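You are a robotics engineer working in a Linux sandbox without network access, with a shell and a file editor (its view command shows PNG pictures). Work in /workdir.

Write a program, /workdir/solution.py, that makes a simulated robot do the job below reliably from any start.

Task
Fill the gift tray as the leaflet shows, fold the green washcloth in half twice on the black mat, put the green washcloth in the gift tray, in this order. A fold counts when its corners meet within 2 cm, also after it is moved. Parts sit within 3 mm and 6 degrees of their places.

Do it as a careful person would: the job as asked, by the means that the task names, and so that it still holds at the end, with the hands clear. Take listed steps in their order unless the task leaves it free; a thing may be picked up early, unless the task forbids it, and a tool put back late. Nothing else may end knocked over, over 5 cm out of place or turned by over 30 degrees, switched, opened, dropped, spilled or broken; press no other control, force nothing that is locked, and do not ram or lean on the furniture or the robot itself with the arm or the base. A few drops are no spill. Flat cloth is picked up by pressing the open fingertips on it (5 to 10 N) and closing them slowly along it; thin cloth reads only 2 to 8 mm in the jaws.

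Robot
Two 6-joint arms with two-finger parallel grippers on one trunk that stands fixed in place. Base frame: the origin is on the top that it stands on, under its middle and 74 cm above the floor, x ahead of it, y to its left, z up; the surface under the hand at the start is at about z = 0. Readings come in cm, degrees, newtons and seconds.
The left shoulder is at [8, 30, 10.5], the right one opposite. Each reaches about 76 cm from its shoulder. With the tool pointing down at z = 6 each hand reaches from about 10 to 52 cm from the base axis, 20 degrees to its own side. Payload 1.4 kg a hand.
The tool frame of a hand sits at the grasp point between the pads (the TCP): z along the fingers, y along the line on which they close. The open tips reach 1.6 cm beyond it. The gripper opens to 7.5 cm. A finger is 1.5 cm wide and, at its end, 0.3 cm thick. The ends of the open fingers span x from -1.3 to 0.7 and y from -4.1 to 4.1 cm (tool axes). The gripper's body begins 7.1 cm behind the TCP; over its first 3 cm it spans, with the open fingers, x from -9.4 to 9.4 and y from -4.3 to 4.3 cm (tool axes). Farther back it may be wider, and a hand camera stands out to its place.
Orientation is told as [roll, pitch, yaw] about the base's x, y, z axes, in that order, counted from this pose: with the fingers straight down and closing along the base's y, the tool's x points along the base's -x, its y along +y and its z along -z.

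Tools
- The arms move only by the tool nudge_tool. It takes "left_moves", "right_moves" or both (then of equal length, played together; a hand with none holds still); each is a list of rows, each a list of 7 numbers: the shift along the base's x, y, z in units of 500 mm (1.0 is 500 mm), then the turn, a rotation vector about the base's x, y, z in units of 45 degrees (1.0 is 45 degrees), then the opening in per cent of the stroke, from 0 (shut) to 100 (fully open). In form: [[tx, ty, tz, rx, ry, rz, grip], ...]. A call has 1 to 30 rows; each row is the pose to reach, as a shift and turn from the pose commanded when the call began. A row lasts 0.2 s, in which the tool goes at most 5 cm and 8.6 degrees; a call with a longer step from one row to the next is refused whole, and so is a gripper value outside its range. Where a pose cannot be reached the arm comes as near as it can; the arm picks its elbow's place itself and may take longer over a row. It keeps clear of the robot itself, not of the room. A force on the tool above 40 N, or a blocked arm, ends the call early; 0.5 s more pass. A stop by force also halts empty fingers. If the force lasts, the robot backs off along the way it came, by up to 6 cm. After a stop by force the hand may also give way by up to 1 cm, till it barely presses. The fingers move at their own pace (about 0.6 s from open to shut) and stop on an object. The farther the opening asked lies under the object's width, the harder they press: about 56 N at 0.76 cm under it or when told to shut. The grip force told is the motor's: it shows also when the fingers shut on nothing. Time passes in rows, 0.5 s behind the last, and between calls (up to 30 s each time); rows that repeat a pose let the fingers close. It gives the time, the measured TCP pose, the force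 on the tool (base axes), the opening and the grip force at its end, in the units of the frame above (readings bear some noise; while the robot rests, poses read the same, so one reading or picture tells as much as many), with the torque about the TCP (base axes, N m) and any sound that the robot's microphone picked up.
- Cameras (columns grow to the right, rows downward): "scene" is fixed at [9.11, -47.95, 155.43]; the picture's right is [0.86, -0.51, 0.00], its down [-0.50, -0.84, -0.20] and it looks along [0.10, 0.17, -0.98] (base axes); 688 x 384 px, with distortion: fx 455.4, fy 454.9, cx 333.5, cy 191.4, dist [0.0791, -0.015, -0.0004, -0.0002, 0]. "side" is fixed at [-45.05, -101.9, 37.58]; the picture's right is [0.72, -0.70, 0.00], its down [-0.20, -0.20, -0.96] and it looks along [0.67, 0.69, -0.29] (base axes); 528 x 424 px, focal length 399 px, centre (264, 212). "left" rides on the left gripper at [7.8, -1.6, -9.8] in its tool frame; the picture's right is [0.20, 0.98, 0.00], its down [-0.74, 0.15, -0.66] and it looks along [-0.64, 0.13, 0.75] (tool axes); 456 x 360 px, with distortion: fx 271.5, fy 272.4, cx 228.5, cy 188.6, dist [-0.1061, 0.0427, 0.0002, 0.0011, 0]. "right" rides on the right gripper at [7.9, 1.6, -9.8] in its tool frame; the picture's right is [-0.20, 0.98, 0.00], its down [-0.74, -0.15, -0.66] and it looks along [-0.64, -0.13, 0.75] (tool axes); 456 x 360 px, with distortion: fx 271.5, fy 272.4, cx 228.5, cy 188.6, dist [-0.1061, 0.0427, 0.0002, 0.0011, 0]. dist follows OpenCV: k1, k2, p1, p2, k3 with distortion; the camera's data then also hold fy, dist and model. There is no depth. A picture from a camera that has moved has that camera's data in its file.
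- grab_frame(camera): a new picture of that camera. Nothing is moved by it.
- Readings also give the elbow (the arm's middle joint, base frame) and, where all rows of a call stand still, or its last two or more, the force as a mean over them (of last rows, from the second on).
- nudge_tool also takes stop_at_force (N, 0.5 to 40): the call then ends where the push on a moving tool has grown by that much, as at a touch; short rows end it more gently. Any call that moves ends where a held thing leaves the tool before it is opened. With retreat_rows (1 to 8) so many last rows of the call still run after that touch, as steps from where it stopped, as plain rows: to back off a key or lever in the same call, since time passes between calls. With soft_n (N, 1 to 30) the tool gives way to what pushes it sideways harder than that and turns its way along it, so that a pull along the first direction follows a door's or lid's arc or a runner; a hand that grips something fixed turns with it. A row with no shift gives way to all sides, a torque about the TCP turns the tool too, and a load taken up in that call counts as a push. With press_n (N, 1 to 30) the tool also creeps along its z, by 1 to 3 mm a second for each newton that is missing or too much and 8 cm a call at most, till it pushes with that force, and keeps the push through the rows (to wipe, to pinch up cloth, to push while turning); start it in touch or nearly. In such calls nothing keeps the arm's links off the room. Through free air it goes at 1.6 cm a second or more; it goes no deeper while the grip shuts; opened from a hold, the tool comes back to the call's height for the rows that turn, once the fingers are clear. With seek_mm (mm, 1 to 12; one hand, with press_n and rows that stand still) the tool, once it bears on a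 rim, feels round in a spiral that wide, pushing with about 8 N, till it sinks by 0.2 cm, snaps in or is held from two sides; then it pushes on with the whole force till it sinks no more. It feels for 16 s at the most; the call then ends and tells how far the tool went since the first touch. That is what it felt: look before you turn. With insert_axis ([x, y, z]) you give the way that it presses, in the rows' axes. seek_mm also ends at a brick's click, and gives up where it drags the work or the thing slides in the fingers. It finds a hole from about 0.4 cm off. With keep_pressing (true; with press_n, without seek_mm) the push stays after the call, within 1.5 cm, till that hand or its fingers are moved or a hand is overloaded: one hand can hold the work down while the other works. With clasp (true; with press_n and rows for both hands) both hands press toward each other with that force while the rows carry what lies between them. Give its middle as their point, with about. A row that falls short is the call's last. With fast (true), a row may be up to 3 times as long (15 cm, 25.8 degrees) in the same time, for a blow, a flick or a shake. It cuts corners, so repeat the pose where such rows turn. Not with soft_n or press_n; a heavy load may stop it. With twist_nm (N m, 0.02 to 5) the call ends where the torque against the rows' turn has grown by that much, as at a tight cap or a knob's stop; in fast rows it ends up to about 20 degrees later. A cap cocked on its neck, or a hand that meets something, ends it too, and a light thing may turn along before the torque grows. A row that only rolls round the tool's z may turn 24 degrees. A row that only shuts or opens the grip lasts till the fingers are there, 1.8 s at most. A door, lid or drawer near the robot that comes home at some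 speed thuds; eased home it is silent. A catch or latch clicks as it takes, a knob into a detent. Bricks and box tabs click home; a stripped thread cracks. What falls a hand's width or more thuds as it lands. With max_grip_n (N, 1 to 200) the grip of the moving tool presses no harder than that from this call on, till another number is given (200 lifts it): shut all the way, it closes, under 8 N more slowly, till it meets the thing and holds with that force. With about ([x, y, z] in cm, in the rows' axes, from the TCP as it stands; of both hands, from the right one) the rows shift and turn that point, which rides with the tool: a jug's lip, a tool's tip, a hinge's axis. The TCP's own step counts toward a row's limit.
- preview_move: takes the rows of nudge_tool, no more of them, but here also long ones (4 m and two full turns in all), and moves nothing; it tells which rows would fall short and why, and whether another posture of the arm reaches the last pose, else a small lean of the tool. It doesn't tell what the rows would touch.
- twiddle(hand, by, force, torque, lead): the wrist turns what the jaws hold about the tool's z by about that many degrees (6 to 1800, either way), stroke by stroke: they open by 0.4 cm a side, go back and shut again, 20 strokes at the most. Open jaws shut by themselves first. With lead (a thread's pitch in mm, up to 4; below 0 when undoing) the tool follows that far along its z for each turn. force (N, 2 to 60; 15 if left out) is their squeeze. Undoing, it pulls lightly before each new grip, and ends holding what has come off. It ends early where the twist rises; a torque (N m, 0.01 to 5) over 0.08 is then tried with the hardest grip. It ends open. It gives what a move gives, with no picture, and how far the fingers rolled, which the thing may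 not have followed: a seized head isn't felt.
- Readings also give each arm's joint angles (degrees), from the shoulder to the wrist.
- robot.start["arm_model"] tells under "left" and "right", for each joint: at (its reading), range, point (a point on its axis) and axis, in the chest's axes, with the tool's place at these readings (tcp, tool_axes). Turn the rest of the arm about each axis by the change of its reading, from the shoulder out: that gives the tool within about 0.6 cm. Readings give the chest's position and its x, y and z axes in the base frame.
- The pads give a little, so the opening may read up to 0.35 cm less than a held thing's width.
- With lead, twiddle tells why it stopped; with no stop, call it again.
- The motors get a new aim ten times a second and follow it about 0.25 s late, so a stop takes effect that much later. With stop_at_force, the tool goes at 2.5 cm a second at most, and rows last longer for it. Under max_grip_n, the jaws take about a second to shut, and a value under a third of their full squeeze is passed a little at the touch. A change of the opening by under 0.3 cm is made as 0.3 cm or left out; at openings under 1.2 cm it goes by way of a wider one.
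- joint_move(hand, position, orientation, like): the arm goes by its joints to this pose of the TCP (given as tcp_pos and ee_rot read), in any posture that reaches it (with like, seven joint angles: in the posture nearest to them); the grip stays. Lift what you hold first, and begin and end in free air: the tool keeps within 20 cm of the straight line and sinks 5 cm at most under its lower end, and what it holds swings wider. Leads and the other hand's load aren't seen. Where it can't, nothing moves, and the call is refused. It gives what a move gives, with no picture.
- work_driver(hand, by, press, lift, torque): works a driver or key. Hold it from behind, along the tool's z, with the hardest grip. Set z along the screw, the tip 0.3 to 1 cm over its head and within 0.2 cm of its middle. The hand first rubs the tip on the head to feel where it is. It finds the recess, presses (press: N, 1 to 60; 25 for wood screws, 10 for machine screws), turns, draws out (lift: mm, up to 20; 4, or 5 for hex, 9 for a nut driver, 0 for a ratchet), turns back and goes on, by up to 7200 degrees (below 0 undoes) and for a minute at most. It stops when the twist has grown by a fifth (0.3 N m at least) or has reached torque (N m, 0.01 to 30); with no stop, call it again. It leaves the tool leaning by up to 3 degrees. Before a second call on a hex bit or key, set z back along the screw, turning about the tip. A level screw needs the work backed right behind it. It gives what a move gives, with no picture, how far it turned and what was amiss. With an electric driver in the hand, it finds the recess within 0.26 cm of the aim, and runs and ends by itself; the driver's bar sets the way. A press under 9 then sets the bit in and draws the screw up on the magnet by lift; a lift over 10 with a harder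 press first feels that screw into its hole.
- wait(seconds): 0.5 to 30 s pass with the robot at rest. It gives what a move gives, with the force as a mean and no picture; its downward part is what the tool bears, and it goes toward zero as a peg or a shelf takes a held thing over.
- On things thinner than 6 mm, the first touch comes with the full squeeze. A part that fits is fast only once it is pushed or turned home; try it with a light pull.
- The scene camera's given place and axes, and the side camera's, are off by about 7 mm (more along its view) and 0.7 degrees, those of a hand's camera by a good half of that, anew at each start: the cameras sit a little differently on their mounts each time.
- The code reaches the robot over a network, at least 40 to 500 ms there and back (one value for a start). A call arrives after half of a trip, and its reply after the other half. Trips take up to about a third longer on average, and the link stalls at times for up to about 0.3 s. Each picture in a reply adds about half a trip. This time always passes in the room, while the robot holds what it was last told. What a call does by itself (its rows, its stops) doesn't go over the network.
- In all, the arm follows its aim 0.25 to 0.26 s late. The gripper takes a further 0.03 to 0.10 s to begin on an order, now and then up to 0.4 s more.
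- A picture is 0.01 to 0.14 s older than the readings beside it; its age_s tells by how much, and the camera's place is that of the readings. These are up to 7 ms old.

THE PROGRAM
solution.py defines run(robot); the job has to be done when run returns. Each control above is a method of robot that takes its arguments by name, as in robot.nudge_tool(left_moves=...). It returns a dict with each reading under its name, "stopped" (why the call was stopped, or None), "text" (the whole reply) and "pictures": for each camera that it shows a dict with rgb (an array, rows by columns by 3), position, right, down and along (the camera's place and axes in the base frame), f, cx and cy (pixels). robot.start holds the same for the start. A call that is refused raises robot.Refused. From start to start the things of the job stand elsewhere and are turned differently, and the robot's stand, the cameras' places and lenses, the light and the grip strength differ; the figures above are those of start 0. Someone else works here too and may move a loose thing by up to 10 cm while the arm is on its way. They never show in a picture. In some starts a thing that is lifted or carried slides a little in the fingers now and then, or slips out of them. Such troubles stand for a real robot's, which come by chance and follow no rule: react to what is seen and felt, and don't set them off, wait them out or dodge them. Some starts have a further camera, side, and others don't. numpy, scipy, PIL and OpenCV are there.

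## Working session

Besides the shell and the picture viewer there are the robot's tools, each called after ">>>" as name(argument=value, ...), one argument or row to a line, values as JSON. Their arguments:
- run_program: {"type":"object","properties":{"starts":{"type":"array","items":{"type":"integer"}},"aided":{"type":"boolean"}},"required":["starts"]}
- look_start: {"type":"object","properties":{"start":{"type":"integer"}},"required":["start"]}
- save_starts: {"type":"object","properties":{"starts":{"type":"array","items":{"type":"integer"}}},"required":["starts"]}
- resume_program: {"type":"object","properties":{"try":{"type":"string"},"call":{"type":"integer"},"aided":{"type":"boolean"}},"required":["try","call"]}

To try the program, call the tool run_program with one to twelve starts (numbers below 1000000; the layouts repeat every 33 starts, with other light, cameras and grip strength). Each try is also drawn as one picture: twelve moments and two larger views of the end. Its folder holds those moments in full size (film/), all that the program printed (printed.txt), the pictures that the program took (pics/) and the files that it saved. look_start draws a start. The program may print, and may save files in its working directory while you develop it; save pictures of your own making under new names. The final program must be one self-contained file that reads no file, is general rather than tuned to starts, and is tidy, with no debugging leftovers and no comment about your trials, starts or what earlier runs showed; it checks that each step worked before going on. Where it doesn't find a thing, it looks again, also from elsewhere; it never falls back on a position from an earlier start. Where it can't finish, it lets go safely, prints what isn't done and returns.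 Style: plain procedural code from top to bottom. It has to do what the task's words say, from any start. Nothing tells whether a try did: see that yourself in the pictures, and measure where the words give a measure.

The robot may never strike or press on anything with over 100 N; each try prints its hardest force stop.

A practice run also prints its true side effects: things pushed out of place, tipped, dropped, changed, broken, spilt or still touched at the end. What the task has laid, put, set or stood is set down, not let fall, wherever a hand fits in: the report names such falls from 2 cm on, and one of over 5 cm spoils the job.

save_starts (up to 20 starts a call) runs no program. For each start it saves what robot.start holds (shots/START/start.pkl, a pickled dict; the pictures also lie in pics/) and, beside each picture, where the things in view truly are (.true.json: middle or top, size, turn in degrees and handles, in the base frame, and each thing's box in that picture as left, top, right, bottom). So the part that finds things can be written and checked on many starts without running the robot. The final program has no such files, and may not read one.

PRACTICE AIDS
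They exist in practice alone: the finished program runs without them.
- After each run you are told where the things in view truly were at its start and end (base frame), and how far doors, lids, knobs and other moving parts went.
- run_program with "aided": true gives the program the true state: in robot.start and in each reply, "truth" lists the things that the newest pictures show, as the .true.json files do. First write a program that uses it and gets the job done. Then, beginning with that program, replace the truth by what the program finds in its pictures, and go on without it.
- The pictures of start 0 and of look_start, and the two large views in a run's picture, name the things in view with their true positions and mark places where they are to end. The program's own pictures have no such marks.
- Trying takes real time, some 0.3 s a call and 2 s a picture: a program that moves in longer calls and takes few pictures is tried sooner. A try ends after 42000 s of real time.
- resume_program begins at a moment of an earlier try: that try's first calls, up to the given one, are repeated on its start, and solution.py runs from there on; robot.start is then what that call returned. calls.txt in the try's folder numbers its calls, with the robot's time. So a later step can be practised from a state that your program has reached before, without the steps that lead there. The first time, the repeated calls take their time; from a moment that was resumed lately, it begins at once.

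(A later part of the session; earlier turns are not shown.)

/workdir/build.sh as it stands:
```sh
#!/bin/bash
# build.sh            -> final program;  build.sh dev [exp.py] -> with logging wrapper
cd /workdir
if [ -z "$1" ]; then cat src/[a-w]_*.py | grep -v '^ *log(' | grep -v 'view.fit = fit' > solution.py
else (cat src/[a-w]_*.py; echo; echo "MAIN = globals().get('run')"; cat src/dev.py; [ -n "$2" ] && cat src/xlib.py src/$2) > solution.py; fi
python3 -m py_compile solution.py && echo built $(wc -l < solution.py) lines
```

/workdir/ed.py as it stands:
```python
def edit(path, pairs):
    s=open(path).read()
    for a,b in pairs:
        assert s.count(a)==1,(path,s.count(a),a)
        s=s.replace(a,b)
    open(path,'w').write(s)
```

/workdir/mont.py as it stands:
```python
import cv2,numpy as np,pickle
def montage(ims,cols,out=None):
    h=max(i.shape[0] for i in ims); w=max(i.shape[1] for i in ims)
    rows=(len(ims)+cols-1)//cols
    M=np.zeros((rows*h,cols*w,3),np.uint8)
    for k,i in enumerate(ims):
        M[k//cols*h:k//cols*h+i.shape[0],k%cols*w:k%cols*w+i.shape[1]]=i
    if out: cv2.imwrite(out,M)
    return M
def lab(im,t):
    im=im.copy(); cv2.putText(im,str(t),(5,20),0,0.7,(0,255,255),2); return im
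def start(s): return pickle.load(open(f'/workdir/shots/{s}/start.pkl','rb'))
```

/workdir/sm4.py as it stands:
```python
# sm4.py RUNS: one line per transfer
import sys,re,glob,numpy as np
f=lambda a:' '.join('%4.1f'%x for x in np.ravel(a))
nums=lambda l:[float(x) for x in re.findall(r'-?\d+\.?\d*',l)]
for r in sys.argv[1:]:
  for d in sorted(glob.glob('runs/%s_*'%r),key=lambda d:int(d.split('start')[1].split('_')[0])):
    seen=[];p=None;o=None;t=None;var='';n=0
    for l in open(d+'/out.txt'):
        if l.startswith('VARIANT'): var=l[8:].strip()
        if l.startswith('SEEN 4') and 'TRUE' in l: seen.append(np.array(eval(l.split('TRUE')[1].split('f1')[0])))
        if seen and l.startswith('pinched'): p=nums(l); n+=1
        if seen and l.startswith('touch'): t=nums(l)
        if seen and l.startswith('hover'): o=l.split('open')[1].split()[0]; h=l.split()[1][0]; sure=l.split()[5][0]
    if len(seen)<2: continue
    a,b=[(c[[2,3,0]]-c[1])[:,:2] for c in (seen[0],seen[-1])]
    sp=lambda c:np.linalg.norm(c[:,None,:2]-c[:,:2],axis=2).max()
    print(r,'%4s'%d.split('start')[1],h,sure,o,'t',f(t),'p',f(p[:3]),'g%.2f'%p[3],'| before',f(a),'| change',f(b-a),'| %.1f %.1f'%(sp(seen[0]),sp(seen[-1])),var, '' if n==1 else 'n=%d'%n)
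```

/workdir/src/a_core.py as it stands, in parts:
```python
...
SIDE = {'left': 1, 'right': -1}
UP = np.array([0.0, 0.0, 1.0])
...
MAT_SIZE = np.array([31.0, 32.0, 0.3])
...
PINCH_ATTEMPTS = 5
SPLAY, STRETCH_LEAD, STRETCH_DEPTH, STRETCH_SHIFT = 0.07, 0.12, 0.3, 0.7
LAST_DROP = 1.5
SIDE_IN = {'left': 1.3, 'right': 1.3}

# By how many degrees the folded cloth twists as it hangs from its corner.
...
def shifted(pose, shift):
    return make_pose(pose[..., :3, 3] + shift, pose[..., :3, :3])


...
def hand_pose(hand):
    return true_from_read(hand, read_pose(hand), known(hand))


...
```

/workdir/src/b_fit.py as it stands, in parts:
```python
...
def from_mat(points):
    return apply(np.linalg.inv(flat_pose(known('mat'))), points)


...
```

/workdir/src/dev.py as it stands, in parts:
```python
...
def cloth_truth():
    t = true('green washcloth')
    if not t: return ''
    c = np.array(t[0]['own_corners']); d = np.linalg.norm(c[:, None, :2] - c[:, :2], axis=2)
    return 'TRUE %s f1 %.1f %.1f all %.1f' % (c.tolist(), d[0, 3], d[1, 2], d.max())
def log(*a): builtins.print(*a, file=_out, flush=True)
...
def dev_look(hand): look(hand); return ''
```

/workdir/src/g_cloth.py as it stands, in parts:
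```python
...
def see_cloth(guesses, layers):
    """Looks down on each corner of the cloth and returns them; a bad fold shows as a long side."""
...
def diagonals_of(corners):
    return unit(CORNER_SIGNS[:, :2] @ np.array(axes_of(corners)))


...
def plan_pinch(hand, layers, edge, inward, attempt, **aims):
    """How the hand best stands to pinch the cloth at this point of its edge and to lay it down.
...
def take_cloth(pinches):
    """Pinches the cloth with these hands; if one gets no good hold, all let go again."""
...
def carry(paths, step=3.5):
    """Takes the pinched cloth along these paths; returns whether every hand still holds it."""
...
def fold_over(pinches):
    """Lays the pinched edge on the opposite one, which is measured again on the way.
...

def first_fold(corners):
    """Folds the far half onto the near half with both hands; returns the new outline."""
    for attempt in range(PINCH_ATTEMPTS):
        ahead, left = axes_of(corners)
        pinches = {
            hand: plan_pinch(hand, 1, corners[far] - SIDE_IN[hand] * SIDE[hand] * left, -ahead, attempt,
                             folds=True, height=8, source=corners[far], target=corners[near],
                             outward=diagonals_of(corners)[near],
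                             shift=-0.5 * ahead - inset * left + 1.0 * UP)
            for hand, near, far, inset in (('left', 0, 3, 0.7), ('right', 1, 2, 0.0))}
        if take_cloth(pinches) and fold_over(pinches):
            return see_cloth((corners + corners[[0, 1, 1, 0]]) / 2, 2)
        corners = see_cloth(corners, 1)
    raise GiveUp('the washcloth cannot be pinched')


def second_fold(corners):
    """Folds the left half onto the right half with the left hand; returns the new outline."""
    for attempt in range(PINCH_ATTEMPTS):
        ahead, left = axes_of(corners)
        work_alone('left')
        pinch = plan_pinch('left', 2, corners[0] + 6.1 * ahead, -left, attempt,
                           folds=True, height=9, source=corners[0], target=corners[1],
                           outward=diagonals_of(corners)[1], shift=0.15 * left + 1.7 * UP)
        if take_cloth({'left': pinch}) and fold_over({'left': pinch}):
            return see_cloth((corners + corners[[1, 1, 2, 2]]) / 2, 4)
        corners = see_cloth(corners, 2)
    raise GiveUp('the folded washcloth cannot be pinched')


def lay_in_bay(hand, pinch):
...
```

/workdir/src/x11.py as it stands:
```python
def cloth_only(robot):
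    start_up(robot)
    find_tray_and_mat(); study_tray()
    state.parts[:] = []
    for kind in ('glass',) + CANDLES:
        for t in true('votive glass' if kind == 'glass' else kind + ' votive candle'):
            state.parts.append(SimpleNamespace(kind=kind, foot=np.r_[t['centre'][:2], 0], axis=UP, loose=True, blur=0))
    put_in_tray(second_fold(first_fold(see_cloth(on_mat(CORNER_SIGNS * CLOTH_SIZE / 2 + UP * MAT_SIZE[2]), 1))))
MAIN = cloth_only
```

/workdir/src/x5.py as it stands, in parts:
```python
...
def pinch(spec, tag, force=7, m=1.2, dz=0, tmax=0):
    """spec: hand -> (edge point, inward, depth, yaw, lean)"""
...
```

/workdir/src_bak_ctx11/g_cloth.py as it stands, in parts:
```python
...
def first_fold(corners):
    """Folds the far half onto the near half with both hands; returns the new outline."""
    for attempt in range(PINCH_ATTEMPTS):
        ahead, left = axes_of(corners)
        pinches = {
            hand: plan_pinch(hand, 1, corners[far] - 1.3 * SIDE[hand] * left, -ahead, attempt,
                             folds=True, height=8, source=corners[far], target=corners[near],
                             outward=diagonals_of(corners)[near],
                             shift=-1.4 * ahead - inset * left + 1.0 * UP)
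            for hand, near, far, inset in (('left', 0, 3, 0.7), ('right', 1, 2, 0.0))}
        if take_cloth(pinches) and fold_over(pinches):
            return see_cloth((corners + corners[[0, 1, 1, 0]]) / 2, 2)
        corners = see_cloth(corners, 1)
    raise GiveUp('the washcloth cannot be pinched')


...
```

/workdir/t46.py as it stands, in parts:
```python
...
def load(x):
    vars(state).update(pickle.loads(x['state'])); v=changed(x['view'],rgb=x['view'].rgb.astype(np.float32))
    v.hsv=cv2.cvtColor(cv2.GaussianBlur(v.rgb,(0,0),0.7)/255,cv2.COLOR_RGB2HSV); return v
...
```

```bash
cd /workdir; python3 sm.py 026 c; python3 sm4.py 026; cat sm3.py; for s in 222 209 255; do grep -A30 -m1 "SEEN 4" runs/026_start$s/out.txt | grep -v '^#.*pic' | cut -c1-200; done
```

```text
118 g0.53/0.56 F1(0.1 -0.9|0.3 0.6) g0.67 [0.2 1.1|0.0 0.5|0.4 -0.3]=1.4 g1.15 [-0.1 0.6|-0.3 0.2|0.6 -0.6]=1.4
178 g0.35/0.58 F1(0.2 -1.0|0.1 0.5) g0.78 [0.6 0.8|-0.1 0.4|0.2 0.3]=1.0 g1.07 [-0.3 0.0|-0.3 -0.6|0.5 -0.7]=1.1
201 g0.55/0.36 F1(0.3 -0.7|0.6 -0.4) g0.77 [0.2 0.6|0.5 -0.3|0.3 -0.4]=1.0 g1.14 [-0.7 0.6|0.2 -0.5|0.2 -0.6]=1.5
202 g0.34/0.37 F1(0.2 -0.7|0.5 -0.4) g0.78 [0.4 0.8|0.4 -0.2|0.3 -0.4]=1.2 g1.08 [-0.4 0.4|0.1 -0.6|0.4 -0.6]=1.3
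205 g0.49/0.36 F1(0.1 -0.7|0.3 -0.2) g0.79 [0.2 0.8|0.1 0.0|0.3 -0.6]=1.4 g1.12 [-0.2 0.8|0.1 -0.7|0.8 -0.8]=1.9
209 g0.34/0.34 F1(0.2 -0.7|0.1 -0.1) g0.71 [0.1 0.7|0.0 -0.1|0.1 -0.6]=1.3 g1.29 [0.0 -1.7|0.3 -2.0|0.7 -3.0]=3.1
211 g0.35/0.66 F1(0.1 -0.8|0.1 0.5) g0.84 [0.6 1.0|-0.1 0.4|0.3 0.0]=1.2 g1.08 [-0.1 0.4|-0.3 -0.1|0.3 -0.3]=0.8
217 g0.37/0.58 F1(0.5 -0.8|0.6 0.4) g0.82 [0.4 0.9|0.2 0.3|0.6 -0.2]=1.1 g1.16 [-0.1 0.3|-0.1 0.0|0.8 -0.5]=1.2
222 g0.62/0.34 F1(0.0 -1.0|0.5 0.0) g0.86 [0.6 1.0|0.3 -0.1|0.4 -0.2]=1.2 g1.3 [-0.2 -1.9|0.0 -2.5|0.2 -2.7]=2.7
244 g0.57/0.3 F1(0.1 -0.8|0.2 0.2) g0.84 [0.9 0.8|0.1 0.2|0.4 -0.1]=1.2 g1.22 [-0.1 0.0|-0.3 -0.6|0.1 -0.6]=0.7
250 g0.5/0.31 F1(0.0 -0.9|0.4 0.5) g0.84 [0.4 0.8|0.0 0.4|0.4 -0.4]=1.2 g1.15 [-0.4 0.5|-0.3 0.2|0.6 -0.4]=1.3
255 g0.55/0.6 F1(-0.1 -0.7|-0.2 -0.2) g0.85 [0.6 0.7|-0.3 -0.2|0.1 -0.7]=1.5 g1.14 [0.2 -0.1|-0.4 -0.8|0.2 -1.1]=1.1
026  118 l T 6.50 t -0.1  0.1  0.4 p  0.2 -0.3  1.2 g1.15 | before  0.0  0.5  0.4 -0.3  0.2  1.1 | change -0.3 -0.3  0.2 -0.3 -0.3 -0.5 | 1.4 1.4  
026  178 l T 6.50 t -0.1  0.1  0.3 p  0.5 -0.3  1.2 g1.07 | before -0.1  0.4  0.2  0.3  0.6  0.8 | change -0.2 -1.0  0.3 -1.0 -0.9 -0.8 | 1.0 1.1  
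026  201 r T 6.50 t -0.1  0.1  0.3 p  0.7  0.1  1.2 g1.14 | before  0.5 -0.3  0.3 -0.4  0.2  0.6 | change -0.3 -0.2 -0.1 -0.2 -0.9  0.0 | 1.0 1.5  
026  202 r T 6.50 t -0.1  0.1  0.2 p  0.6  0.0  1.1 g1.08 | before  0.4 -0.2  0.3 -0.4  0.4  0.8 | change -0.3 -0.4  0.1 -0.2 -0.8 -0.4 | 1.2 1.3  
026  205 r T 6.50 t -0.0  0.1  0.3 p  0.5  0.1  1.2 g1.12 | before  0.1  0.0  0.3 -0.6  0.2  0.8 | change  0.0 -0.7  0.5 -0.2 -0.4 -0.0 | 1.4 1.9  
026  209 r F 5.75 t -0.2  0.2  0.8 p  0.2 -0.5  1.0 g1.29 | before  0.0 -0.1  0.1 -0.6  0.1  0.7 | change  0.3 -1.9  0.6 -2.4 -0.1 -2.4 | 1.3 3.1  
026  211 l T 6.50 t -0.1 -0.1  0.4 p  0.2 -0.5  1.2 g1.08 | before -0.1  0.4  0.3  0.0  0.6  1.0 | change -0.2 -0.5  0.0 -0.3 -0.7 -0.6 | 1.2 0.8  
026  217 l T 6.50 t -0.1  0.0  0.3 p  0.4 -0.5  1.1 g1.16 | before  0.2  0.3  0.6 -0.2  0.4  0.9 | change -0.3 -0.3  0.2 -0.3 -0.5 -0.6 | 1.1 1.2  
026  222 l F 5.65 t -0.1  0.1  0.6 p  0.5 -0.8  1.2 g1.30 | before  0.3 -0.1  0.4 -0.2  0.6  1.0 | change -0.3 -2.4 -0.2 -2.5 -0.8 -2.9 | 1.2 2.7  
026  244 l T 6.50 t  0.2  0.0  0.3 p  0.5 -0.6  1.1 g1.22 | before  0.1  0.2  0.4 -0.1  0.9  0.8 | change -0.4 -0.8 -0.3 -0.5 -1.0 -0.8 | 1.2 0.7  
026  250 l T 6.50 t  0.1  0.1  0.3 p  0.2 -0.3  1.2 g1.15 | before  0.0  0.4  0.4 -0.4  0.4  0.8 | change -0.3 -0.2  0.2 -0.0 -0.8 -0.3 | 1.2 1.3  
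026  255 l F 5.65 t -0.0  0.1  0.3 p  0.6 -0.2  1.2 g1.14 | before -0.3 -0.2  0.1 -0.7  0.6  0.7 | change -0.1 -0.6  0.1 -0.4 -0.4 -0.8 | 1.5 1.1  
# sm3.py RUN: corner offsets (0,2,3 relative to 1) at each cloth stage
import sys,re,glob,numpy as np
f=lambda a:' '.join('%4.1f'%x for x in np.ravel(a))
for d in sorted(glob.glob('runs/%s_*'%sys.argv[1]),key=lambda d:int(d.split('start')[1].split('_')[0])):
    if len(sys.argv)>2 and d.split('start')[1] not in sys.argv[2:]: continue
    print(d.split('start')[1]); on=False
    for l in open(d+'/out.txt'):
        if l.startswith('SEEN 4'): on=True
        if not on: continue
        w=l.split()[0]
        if w in('hover','touch','pinched','VARIANT'): print('   ',l.strip()[:150])
        if w in('SEEN','held','aloft','laid','opened') and 'TRUE' in l:
            c=np.array(eval(l.split('TRUE')[1].split('f1')[0]))
            print('    %-6s c1 %s |'%(w,f(c[1])),' | '.join(f(c[k]-c[1]) for k in(2,3,0)),'=',l.split('all')[1].strip(), l.split('TRUE')[0][len(w):].strip() if w in('laid','aloft') else '')
SEEN 4 [15.47 29.52 16.91 16.27 29.13 16.16 29.42 30.13] [13.32 12.22 13.97 13.96] TRUE [[17.4, 17.3, 2.8], [16.8, 16.3, 0.6], [17.1, 16.2, 1.2], [17.2, 16.1, 1.8]] f1 1.2 0.3 all 1.2
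#69 t=116.7 7r 4s  | l [18.9, 18.15, 5.73] [11.7, -5.3, 1.3] F[0.8, 0.2, 1.3] g5.67  
hover left lean 6 6 False off -0.15 open 5.65 reg 0.96 120
#71 t=117.8 1r 3s  | l [18.89, 18.45, 3.07] [12.7, -5.1, 1.3] F[0.1, -0.6, 2.0] g5.67  
#72 t=119.4 5r 14s {'press_n': 4, 'insert_axis': [0, 0, -1], 'max_grip_n': 200} | l [18.89, 18.43, 2.9] [12.7, -5.1, 1.3] F[-0.2, -0.4, 4.7] g5.64  
touch [-0.14  0.05  0.64]
#73 t=122.4 12r 32s {'press_n': 4, 'insert_axis': [0, 0, -1]} | l [19.37, 20.2, 2.78] [20.3, -6.4, 0.7] F[-3.3, -3.4, 8.1] g1.3  
pinched (array([ 0.48, -0.76,  1.23]), 1.3)
held  TRUE [[17.2, 20.0, 4.2], [17.6, 20.1, 1.0], [18.0, 19.9, 1.4], [17.9, 19.0, 2.9]] f1 1.2 0.4 all 1.2
#75 t=126.0 14r 34s  | l [25.2, 8.01, 9.43] [16.0, -4.7, -5.7] F[-3.7, 5.4, -2.7] g1.27  
aloft 1.27  TRUE [[23.1, 8.2, 10.8], [23.4, 8.1, 7.5], [23.7, 7.8, 7.9], [23.7, 7.1, 9.6]] f1 1.3 0.4 all 1.3
#77 t=128.1 7r 23s  | l [25.32, -0.21, 4.01] [5.5, -4.8, -5.2] F[0.9, 2.2, 3.4] g1.2  
#78 t=129.1 2r 11s {'press_n': 4, 'insert_axis': [0, 0, -1]} | l [25.34, -0.23, 3.91] [5.4, -4.9, -5.2] F[-0.2, 0.6, 5.3] g1.2  
laid [-0.32  0.44  0.62] 1.2  TRUE [[23.3, 0.7, 5.2], [23.5, -0.2, 1.7], [23.7, -0.4, 2.2], [23.8, -0.7, 4.2]] f1 1.5 0.3 all 1.5
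#80 t=131.6 9r 32s  | l [24.98, -2.69, 3.47] [5.7, -4.7, -6.0] F[-3.4, 7.4, 0.6] g6.16  
opened  TRUE [[22.9, -0.7, 4.6], [23.6, -1.3, 0.8], [23.3, -3.1, 2.7], [23.2, -3.0, 3.3]] f1 2.3 1.8 all 2.4
#82 t=133.2 4r 10s  | l [25.27, -3.28, 9.39] [5.3, -5.0, -5.8] F[-1.2, 3.1, -3.1] g6.16  
#83 t=135.8 10r 5s  | l [21.36, 8.75, 12.17] [-1.5, 0.6, -52.7] F[0.1, -0.4, -1.4] g7.46  
#85 t=138.0 6r 4s  | l [33.89, 9.29, 12.41] [-1.3, -0.6, -35.9] F[2.3, -2.0, 2.1] g7.46  
#87 t=140.8 9r 6s  | l [29.68, 29.86, 13.76] [-0.3, -9.3, 0.0] F[0.9, -0.7, 2.2] g7.46  
#88 t=143.7 11r 6s  | r [21.59, -6.57, 12.41] [1.3, 0.9, 55.2] F[-1.2, -2.2, -0.5] g7.46  
#90 t=145.9 6r 5s  | r [33.37, -6.81, 12.7] [1.1, -0.3, 38.7] F[-3.5, -2.2, -1.7] g7.46  
SEEN 4 [ 15.47  -0.57  16.58 -13.58  30.09 -13.58  29.31  -0.36] [13.06 13.51 13.24 13.84] TRUE [[16.6, -12.8, 3.0], [16.5, -13.5, 0.6], [16.5, -13.6, 1.2], [16.6, -14.1, 1.7]] f1 1.3 0.1 all 1.3
#68 t=117.9 7r 5s  | r [18.62, -10.52, 6.09] [16.2, -5.0, -1.5] F[1.5, 0.0, 0.4] g5.81  
hover right lean 6 6 False off -0.24 open 5.75 reg 1.00 107
#70 t=119.4 1r 5s  | r [18.12, -10.3, 4.17] [16.8, -5.8, -1.7] F[-0.3, 0.3, 3.5] g5.81  
#71 t=121.1 5r 15s {'press_n': 4, 'insert_axis': [0, 0, -1], 'max_grip_n': 200} | r [18.08, -10.25, 3.77] [17.0, -6.0, -1.7] F[-0.6, -0.7, 4.7] g5.78  
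touch [-0.2   0.16  0.75]
#72 t=124.6 12r 41s {'press_n': 4, 'insert_axis': [0, 0, -1]} | r [18.4, -8.39, 3.57] [26.0, -6.2, -3.1] F[-1.1, -7.4, 8.3] g1.29  
pinched (array([ 0.25, -0.49,  1.04]), 1.29)
held  TRUE [[16.6, -10.3, 5.0], [17.0, -9.3, 0.8], [17.1, -9.7, 1.0], [17.3, -10.3, 0.6]] f1 0.7 0.4 all 1.1
#74 t=128.5 14r 46s  | r [24.96, -22.13, 10.14] [18.2, -7.0, -7.8] F[1.0, 2.1, -1.8] g1.26  
aloft 1.26  TRUE [[22.5, -22.7, 12.2], [22.8, -22.2, 7.8], [22.9, -22.6, 8.1], [23.1, -23.3, 7.8]] f1 0.8 0.4 all 1.1
#76 t=130.9 7r 29s  | r [25.8, -30.01, 3.82] [8.7, -7.5, -9.1] F[-0.3, 1.0, 2.2] g1.22  
#77 t=132.0 2r 16s {'press_n': 4, 'insert_axis': [0, 0, -1]} | r [25.82, -30.06, 3.62] [8.7, -7.5, -9.2] F[-0.6, 2.0, 4.9] g1.22  
laid [0.06 0.53 0.12] 1.22  TRUE [[23.4, -29.7, 6.0], [23.7, -30.0, 1.5], [23.6, -30.3, 2.1], [23.9, -31.0, 1.8]] f1 1.4 0.3 all 1.4
#79 t=134.9 9r 34s  | r [25.6, -32.97, 3.31] [8.1, -7.8, -9.8] F[0.4, 1.3, 2.4] g6.22  
opened  TRUE [[23.2, -31.9, 4.9], [23.5, -31.6, 0.9], [23.7, -33.3, 2.3], [24.0, -34.4, 2.5]] f1 2.6 1.7 all 2.8
#81 t=136.8 4r 15s  | r [25.44, -33.13, 9.97] [7.3, -7.1, -9.6] F[-1.6, 0.8, -2.6] g6.22  
#82 t=139.0 7r 5s  | r [21.76, -21.33, 12.09] [1.7, -3.0, 25.7] F[-1.7, -0.3, -1.1] g7.51  
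#84 t=142.1 9r 5s  | r [22.46, -35.56, 12.23] [1.1, -2.6, -20.0] F[0.5, 0.4, 0.6] g7.51  
#86 t=144.6 6r 4s  | r [34.57, -35.19, 12.01] [1.4, -2.5, -13.4] F[-2.2, 1.1, -2.8] g7.51  
#88 t=147.1 6r 4s  | r [33.99, -21.97, 12.04] [2.1, -2.3, 13.6] F[-2.1, -0.4, -0.6] g7.51  
SEEN 4 [ 22.07 -21.71  24.55 -34.    37.27 -31.61  35.33 -19.89] [12.54 12.95 11.87 13.38] TRUE [[23.5, -33.3, 4.8], [23.5, -31.6, 0.9], [23.8, -33.6, 1.8], [24.2, -34.6, 1.8]] f1 1.5 2.0 all 3.1
SEEN 4 [14.81 29.42 16.32 15.78 29.85 16.22 29.12 30.13] [13.73 13.54 13.93 14.33] TRUE [[17.0, 17.0, 3.5], [16.4, 16.3, 0.6], [16.1, 16.1, 1.2], [16.5, 15.6, 1.7]] f1 1.5 0.4 all 1.5
#68 t=116.7 7r 5s  | l [18.49, 17.82, 5.52] [11.6, -5.1, 2.9] F[-0.1, 1.1, 1.1] g5.66  
hover left lean 6 6 False off 0.05 open 5.65 reg 0.81 94
#70 t=118.3 1r 4s  | l [18.36, 18.03, 3.42] [12.2, -5.2, 2.8] F[0.5, 0.3, 3.3] g5.66  
#71 t=119.9 5r 12s {'press_n': 4, 'insert_axis': [0, 0, -1], 'max_grip_n': 200} | l [18.32, 18.03, 2.65] [12.4, -5.2, 2.6] F[0.8, 0.4, 4.2] g5.66  
touch [-0.03  0.09  0.33]
#72 t=123.5 12r 37s {'press_n': 4, 'insert_axis': [0, 0, -1]} | l [18.71, 20.25, 2.78] [21.5, -6.3, 1.5] F[-0.8, -1.9, 8.2] g1.14  
pinched (array([ 0.57, -0.23,  1.19]), 1.14)
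held  TRUE [[16.9, 19.7, 4.5], [17.2, 19.5, 1.0], [16.6, 19.2, 2.0], [17.3, 18.8, 2.3]] f1 1.0 0.7 all 1.0
#74 t=127.0 14r 38s  | l [24.74, 7.93, 9.45] [15.7, -4.5, -4.8] F[-2.8, 6.1, -3.5] g1.12  
aloft 1.12  TRUE [[23.0, 7.8, 11.1], [23.1, 7.3, 7.6], [22.5, 7.1, 8.6], [23.2, 6.7, 9.0]] f1 1.1 0.6 all 1.1
#76 t=129.2 7r 23s  | l [25.48, -0.22, 4.04] [5.4, -4.5, -6.0] F[0.1, 1.5, 3.1] g1.1  
#77 t=130.2 2r 12s {'press_n': 4, 'insert_axis': [0, 0, -1]} | l [25.49, -0.22, 3.92] [5.3, -4.6, -6.0] F[1.7, -1.6, 6.0] g1.1  
laid [-0.16  0.41  0.54] 1.1  TRUE [[23.8, 0.3, 5.5], [23.8, -0.8, 2.2], [23.2, -0.9, 3.1], [23.9, -1.2, 3.6]] f1 1.5 0.6 all 1.5
#79 t=132.8 9r 29s  | l [25.22, -3.02, 3.54] [4.4, -4.5, -6.6] F[-0.6, 2.7, 2.0] g6.18  
opened  TRUE [[23.9, -1.7, 5.1], [24.0, -3.8, 0.9], [23.5, -4.4, 1.3], [24.1, -4.6, 1.7]] f1 2.9 0.8 all 2.9
#81 t=134.3 4r 11s  | l [25.46, -3.66, 9.87] [3.9, -5.0, -6.7] F[-1.4, 3.4, -2.4] g6.16  
#82 t=137.0 10r 6s  | l [21.48, 8.81, 12.1] [-1.3, 0.5, -53.4] F[-0.4, -1.2, 0.1] g7.46  
#84 t=139.2 6r 5s  | l [33.85, 9.41, 12.08] [-1.3, -0.5, -36.8] F[-3.4, 2.3, -1.9] g7.46  
#86 t=142.1 9r 6s  | l [30.17, 29.97, 13.97] [-0.5, -9.0, 0.0] F[1.6, -0.4, 0.7] g7.46  
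#87 t=144.9 11r 6s  | r [21.5, -6.77, 12.11] [1.3, 0.5, 55.5] F[-1.1, -3.1, -1.3] g7.5  
#89 t=148.4 6r 6s  | r [33.91, -7.05, 12.53] [1.2, -0.1, 38.8] F[1.7, 1.1, 0.8] g7.5  
```

```bash
cd /workdir && python3 - <<'EOF'
from mont import *
ims=[]
for s in (222,209,255):
    L=pickle.load(open(f'runs/026_start{s}/log.pkl','rb'))
    P=[e for e in L if e['kind']=='pic']
    i=[k for k,e in enumerate(P) if 'put_in_tray' in e['who'] and 'hover' in e['who']][0]
    for e in P[i:i+5]:
        ims.append(lab(cv2.resize(e['pic']['rgb'][::-1,::-1,::-1][60:330,60:400],(380,302),interpolation=cv2.INTER_CUBIC),f"{s} #{e['n']}"))
montage(ims,5,'v/a.png')
EOF
```

```text
(no output)
```

View /workdir/v/a.png

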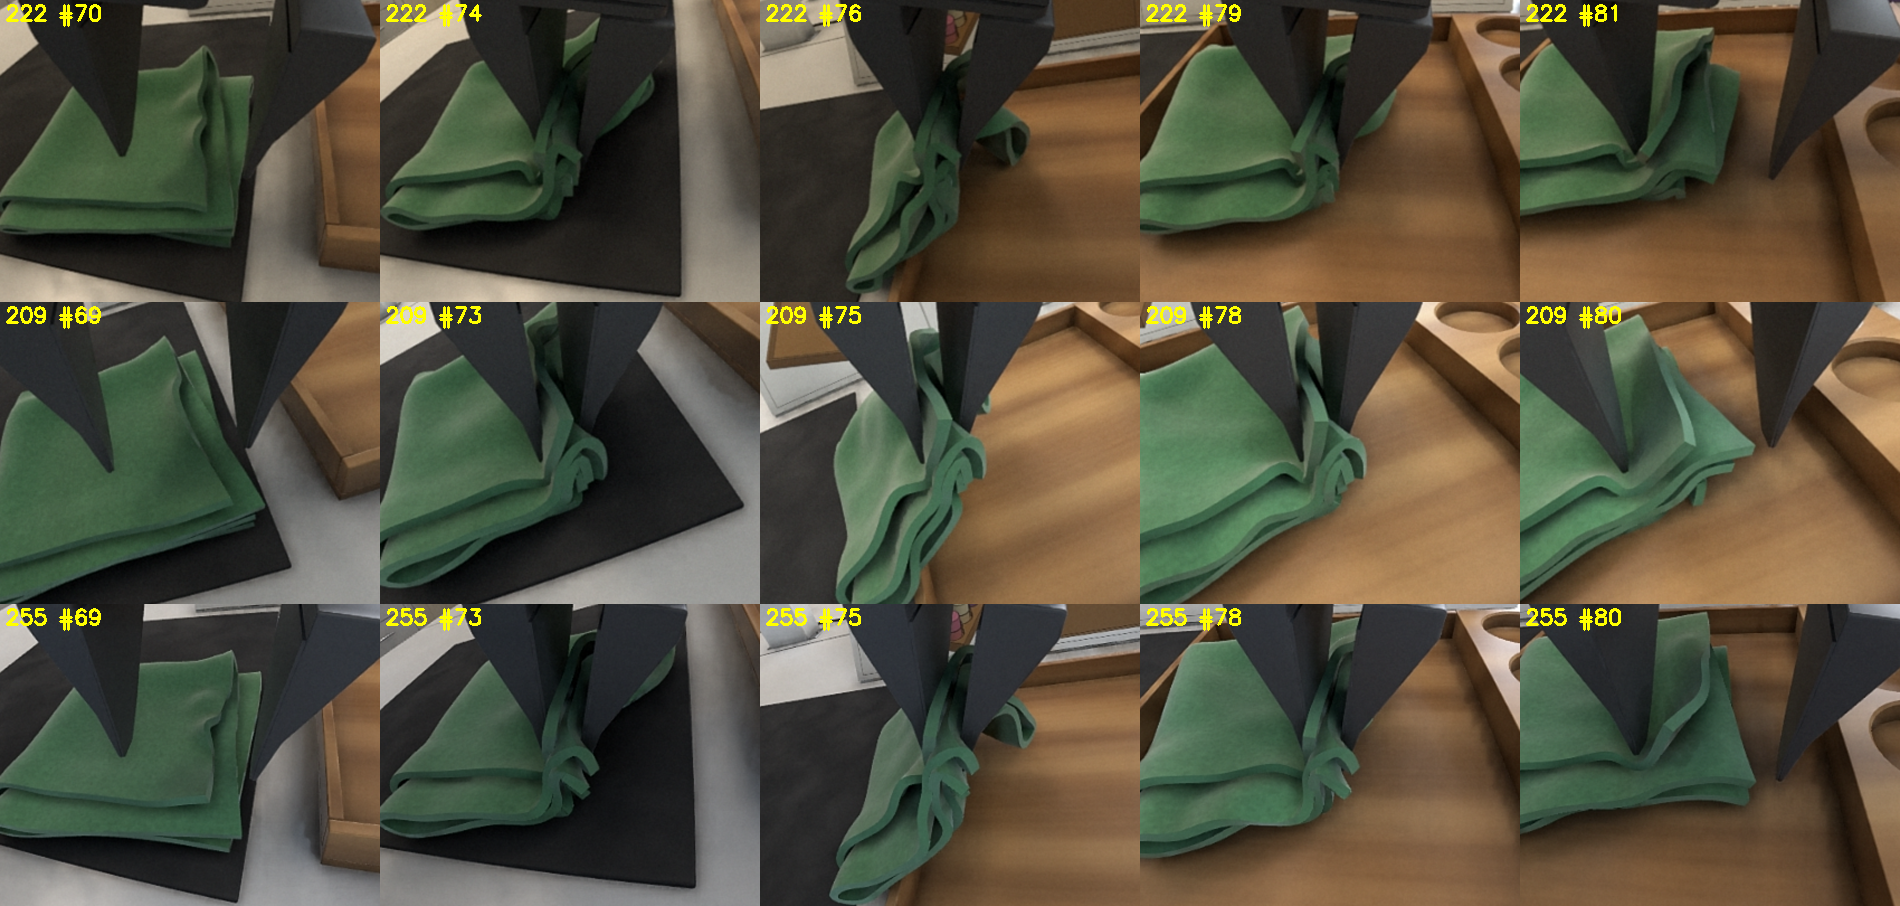

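```bash
cd /workdir && cat > e1.py <<'EOF'
from ed import edit
edit('src/a_core.py', [("= 0.07, 0.12, 0.3, 0.7", "= 0.07, 0.12, 0.3, 0.5"),
 ("SIDE_IN = {'left': 1.3, 'right': 1.3}\n", "")])
edit('src/g_cloth.py', [
 ("""            hand: plan_pinch(hand, 1, corners[far] - SIDE_IN[hand] * SIDE[hand] * left, -ahead, attempt,
                             folds=True, height=8, source=corners[far], target=corners[near],
                             outward=diagonals_of(corners)[near],
                             shift=-0.5 * ahead - inset * left + 1.0 * UP)
            for hand, near, far, inset in (('left', 0, 3, 0.7), ('right', 1, 2, 0.0))}
""", """            hand: plan_pinch(hand, 1, corners[far] - 1.3 * SIDE[hand] * left, -ahead, attempt,
                             folds=True, height=8, source=corners[far], target=corners[near],
                             outward=diagonals_of(corners)[near],
                             shift=np.dot(shift, [ahead, left, UP]))
            for hand, near, far, shift in (('left', 0, 3, [-0.85, -0.95, 1.0]),
                                           ('right', 1, 2, [-0.7, 0.2, 1.0]))}
"""),
 ("""                           outward=diagonals_of(corners)[1], shift=0.15 * left + 1.7 * UP)
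        if take_cloth({'left': pinch}) and fold_over({'left': pinch}):
            return see_cloth((corners + corners[[1, 1, 2, 2]]) / 2, 4)
""", """                           outward=diagonals_of(corners)[1],
                           shift=np.dot([0.2, 0.05, 1.7], [ahead, left, UP]))
        if take_cloth({'left': pinch}):
            draw_clear_of_rim('left', pinch)
            if fold_over({'left': pinch}):
                return see_cloth((corners + corners[[1, 1, 2, 2]]) / 2, 4)
"""),
 ("def first_fold(corners):", '''def draw_clear_of_rim(hand, pinch):
    """Pulls the cloth toward the hand till a finger has room on the mat beyond the target."""
    lack = RIM - (MAT_SIZE[1] / 2 - abs(from_mat(pinch.target)[1]))
    if lack > 0.5:
        pull = -lack * pinch.inward
        carry({hand: [shifted(hand_pose(hand), 0.7 * UP), shifted(hand_pose(hand), 1.3 * pull + UP)]}, step=1)
        pinch.target = pinch.target + pull
        log('pulled', lack, dev_look(hand), cloth_truth())


def first_fold(corners):'''),
])
edit('src/a_core.py', [("LAST_DROP = 1.5\n", "LAST_DROP = 1.5\nRIM = 2.0\n")])
EOF
python3 e1.py && python3 t27.py 2>&1 | cut -c1-200 | tail -20 && ./build.sh dev x11.py
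```

```text
start 0
left 1 side 1 in [-1.  0.] lean 18 18 [43.95 14.35  0.3 ] 4.1 [18.  13.4  1.3] [-1.  0.  0.] 0.3s
right 1 side -1 in [-1.  0.] lean 18 18 [ 43.95 -11.35   0.3 ] 4.1 [ 18.15 -11.15   1.3 ] [-1.  0.  0.] 0.3s
left 2 side 1 in [ 0. -1.] lean 3 3 [21.75 15.65  0.3 ] 4.95 [21.95 -9.    2.  ] [ 0. -1.  0.] 0.4s
right 4 side -1 in [-0.  1.] lean 6 6 [ 18.05 -12.65   0.3 ] 6.5 [ 25.74 -30.43   1.9 ] [0.09 1.   0.  ] 0.4s
   ['spread_out', 'lay_in_bay'] right 9 clear 0.7 at [ 25.35 -33.23   2.29] 
   ['raise_hands', 'spread_out'] right 4 clear 0.8 at [ 25.35 -33.23   4.04] 
time [114.30000000000003]
start 13
left 1 side -1 in [-1.  0.] lean 18 18 [43.95 44.35  0.3 ] 4.1 [18.  43.4  1.3] [-1.  0.  0.] 0.3s
right 1 side -1 in [-0.94  0.34] lean 36 18 [43.95 18.65  0.3 ] 5.016123184774772 [18.28 20.24  1.3 ] [-0.94 -0.34  0.  ] 0.3s
left 2 side 1 in [ 0. -1.] lean 3 3 [21.75 45.65  0.3 ] 4.95 [21.95 21.    2.  ] [ 0. -1.  0.] 0.2s
left 4 side -1 in [-0.  1.] lean 6 6 [18.05 17.35  0.3 ] 6.5 [25.74 -0.43  1.9 ] [0.09 1.   0.  ] 0.3s
   ['spread_out', 'lay_in_bay'] left 9 clear 0.7 at [25.35 -3.23  2.29] 
   ['raise_hands', 'spread_out'] left 4 clear 0.8 at [25.35 -3.23  4.04] 
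time [120.79999999999998]
built 2180 lines
```

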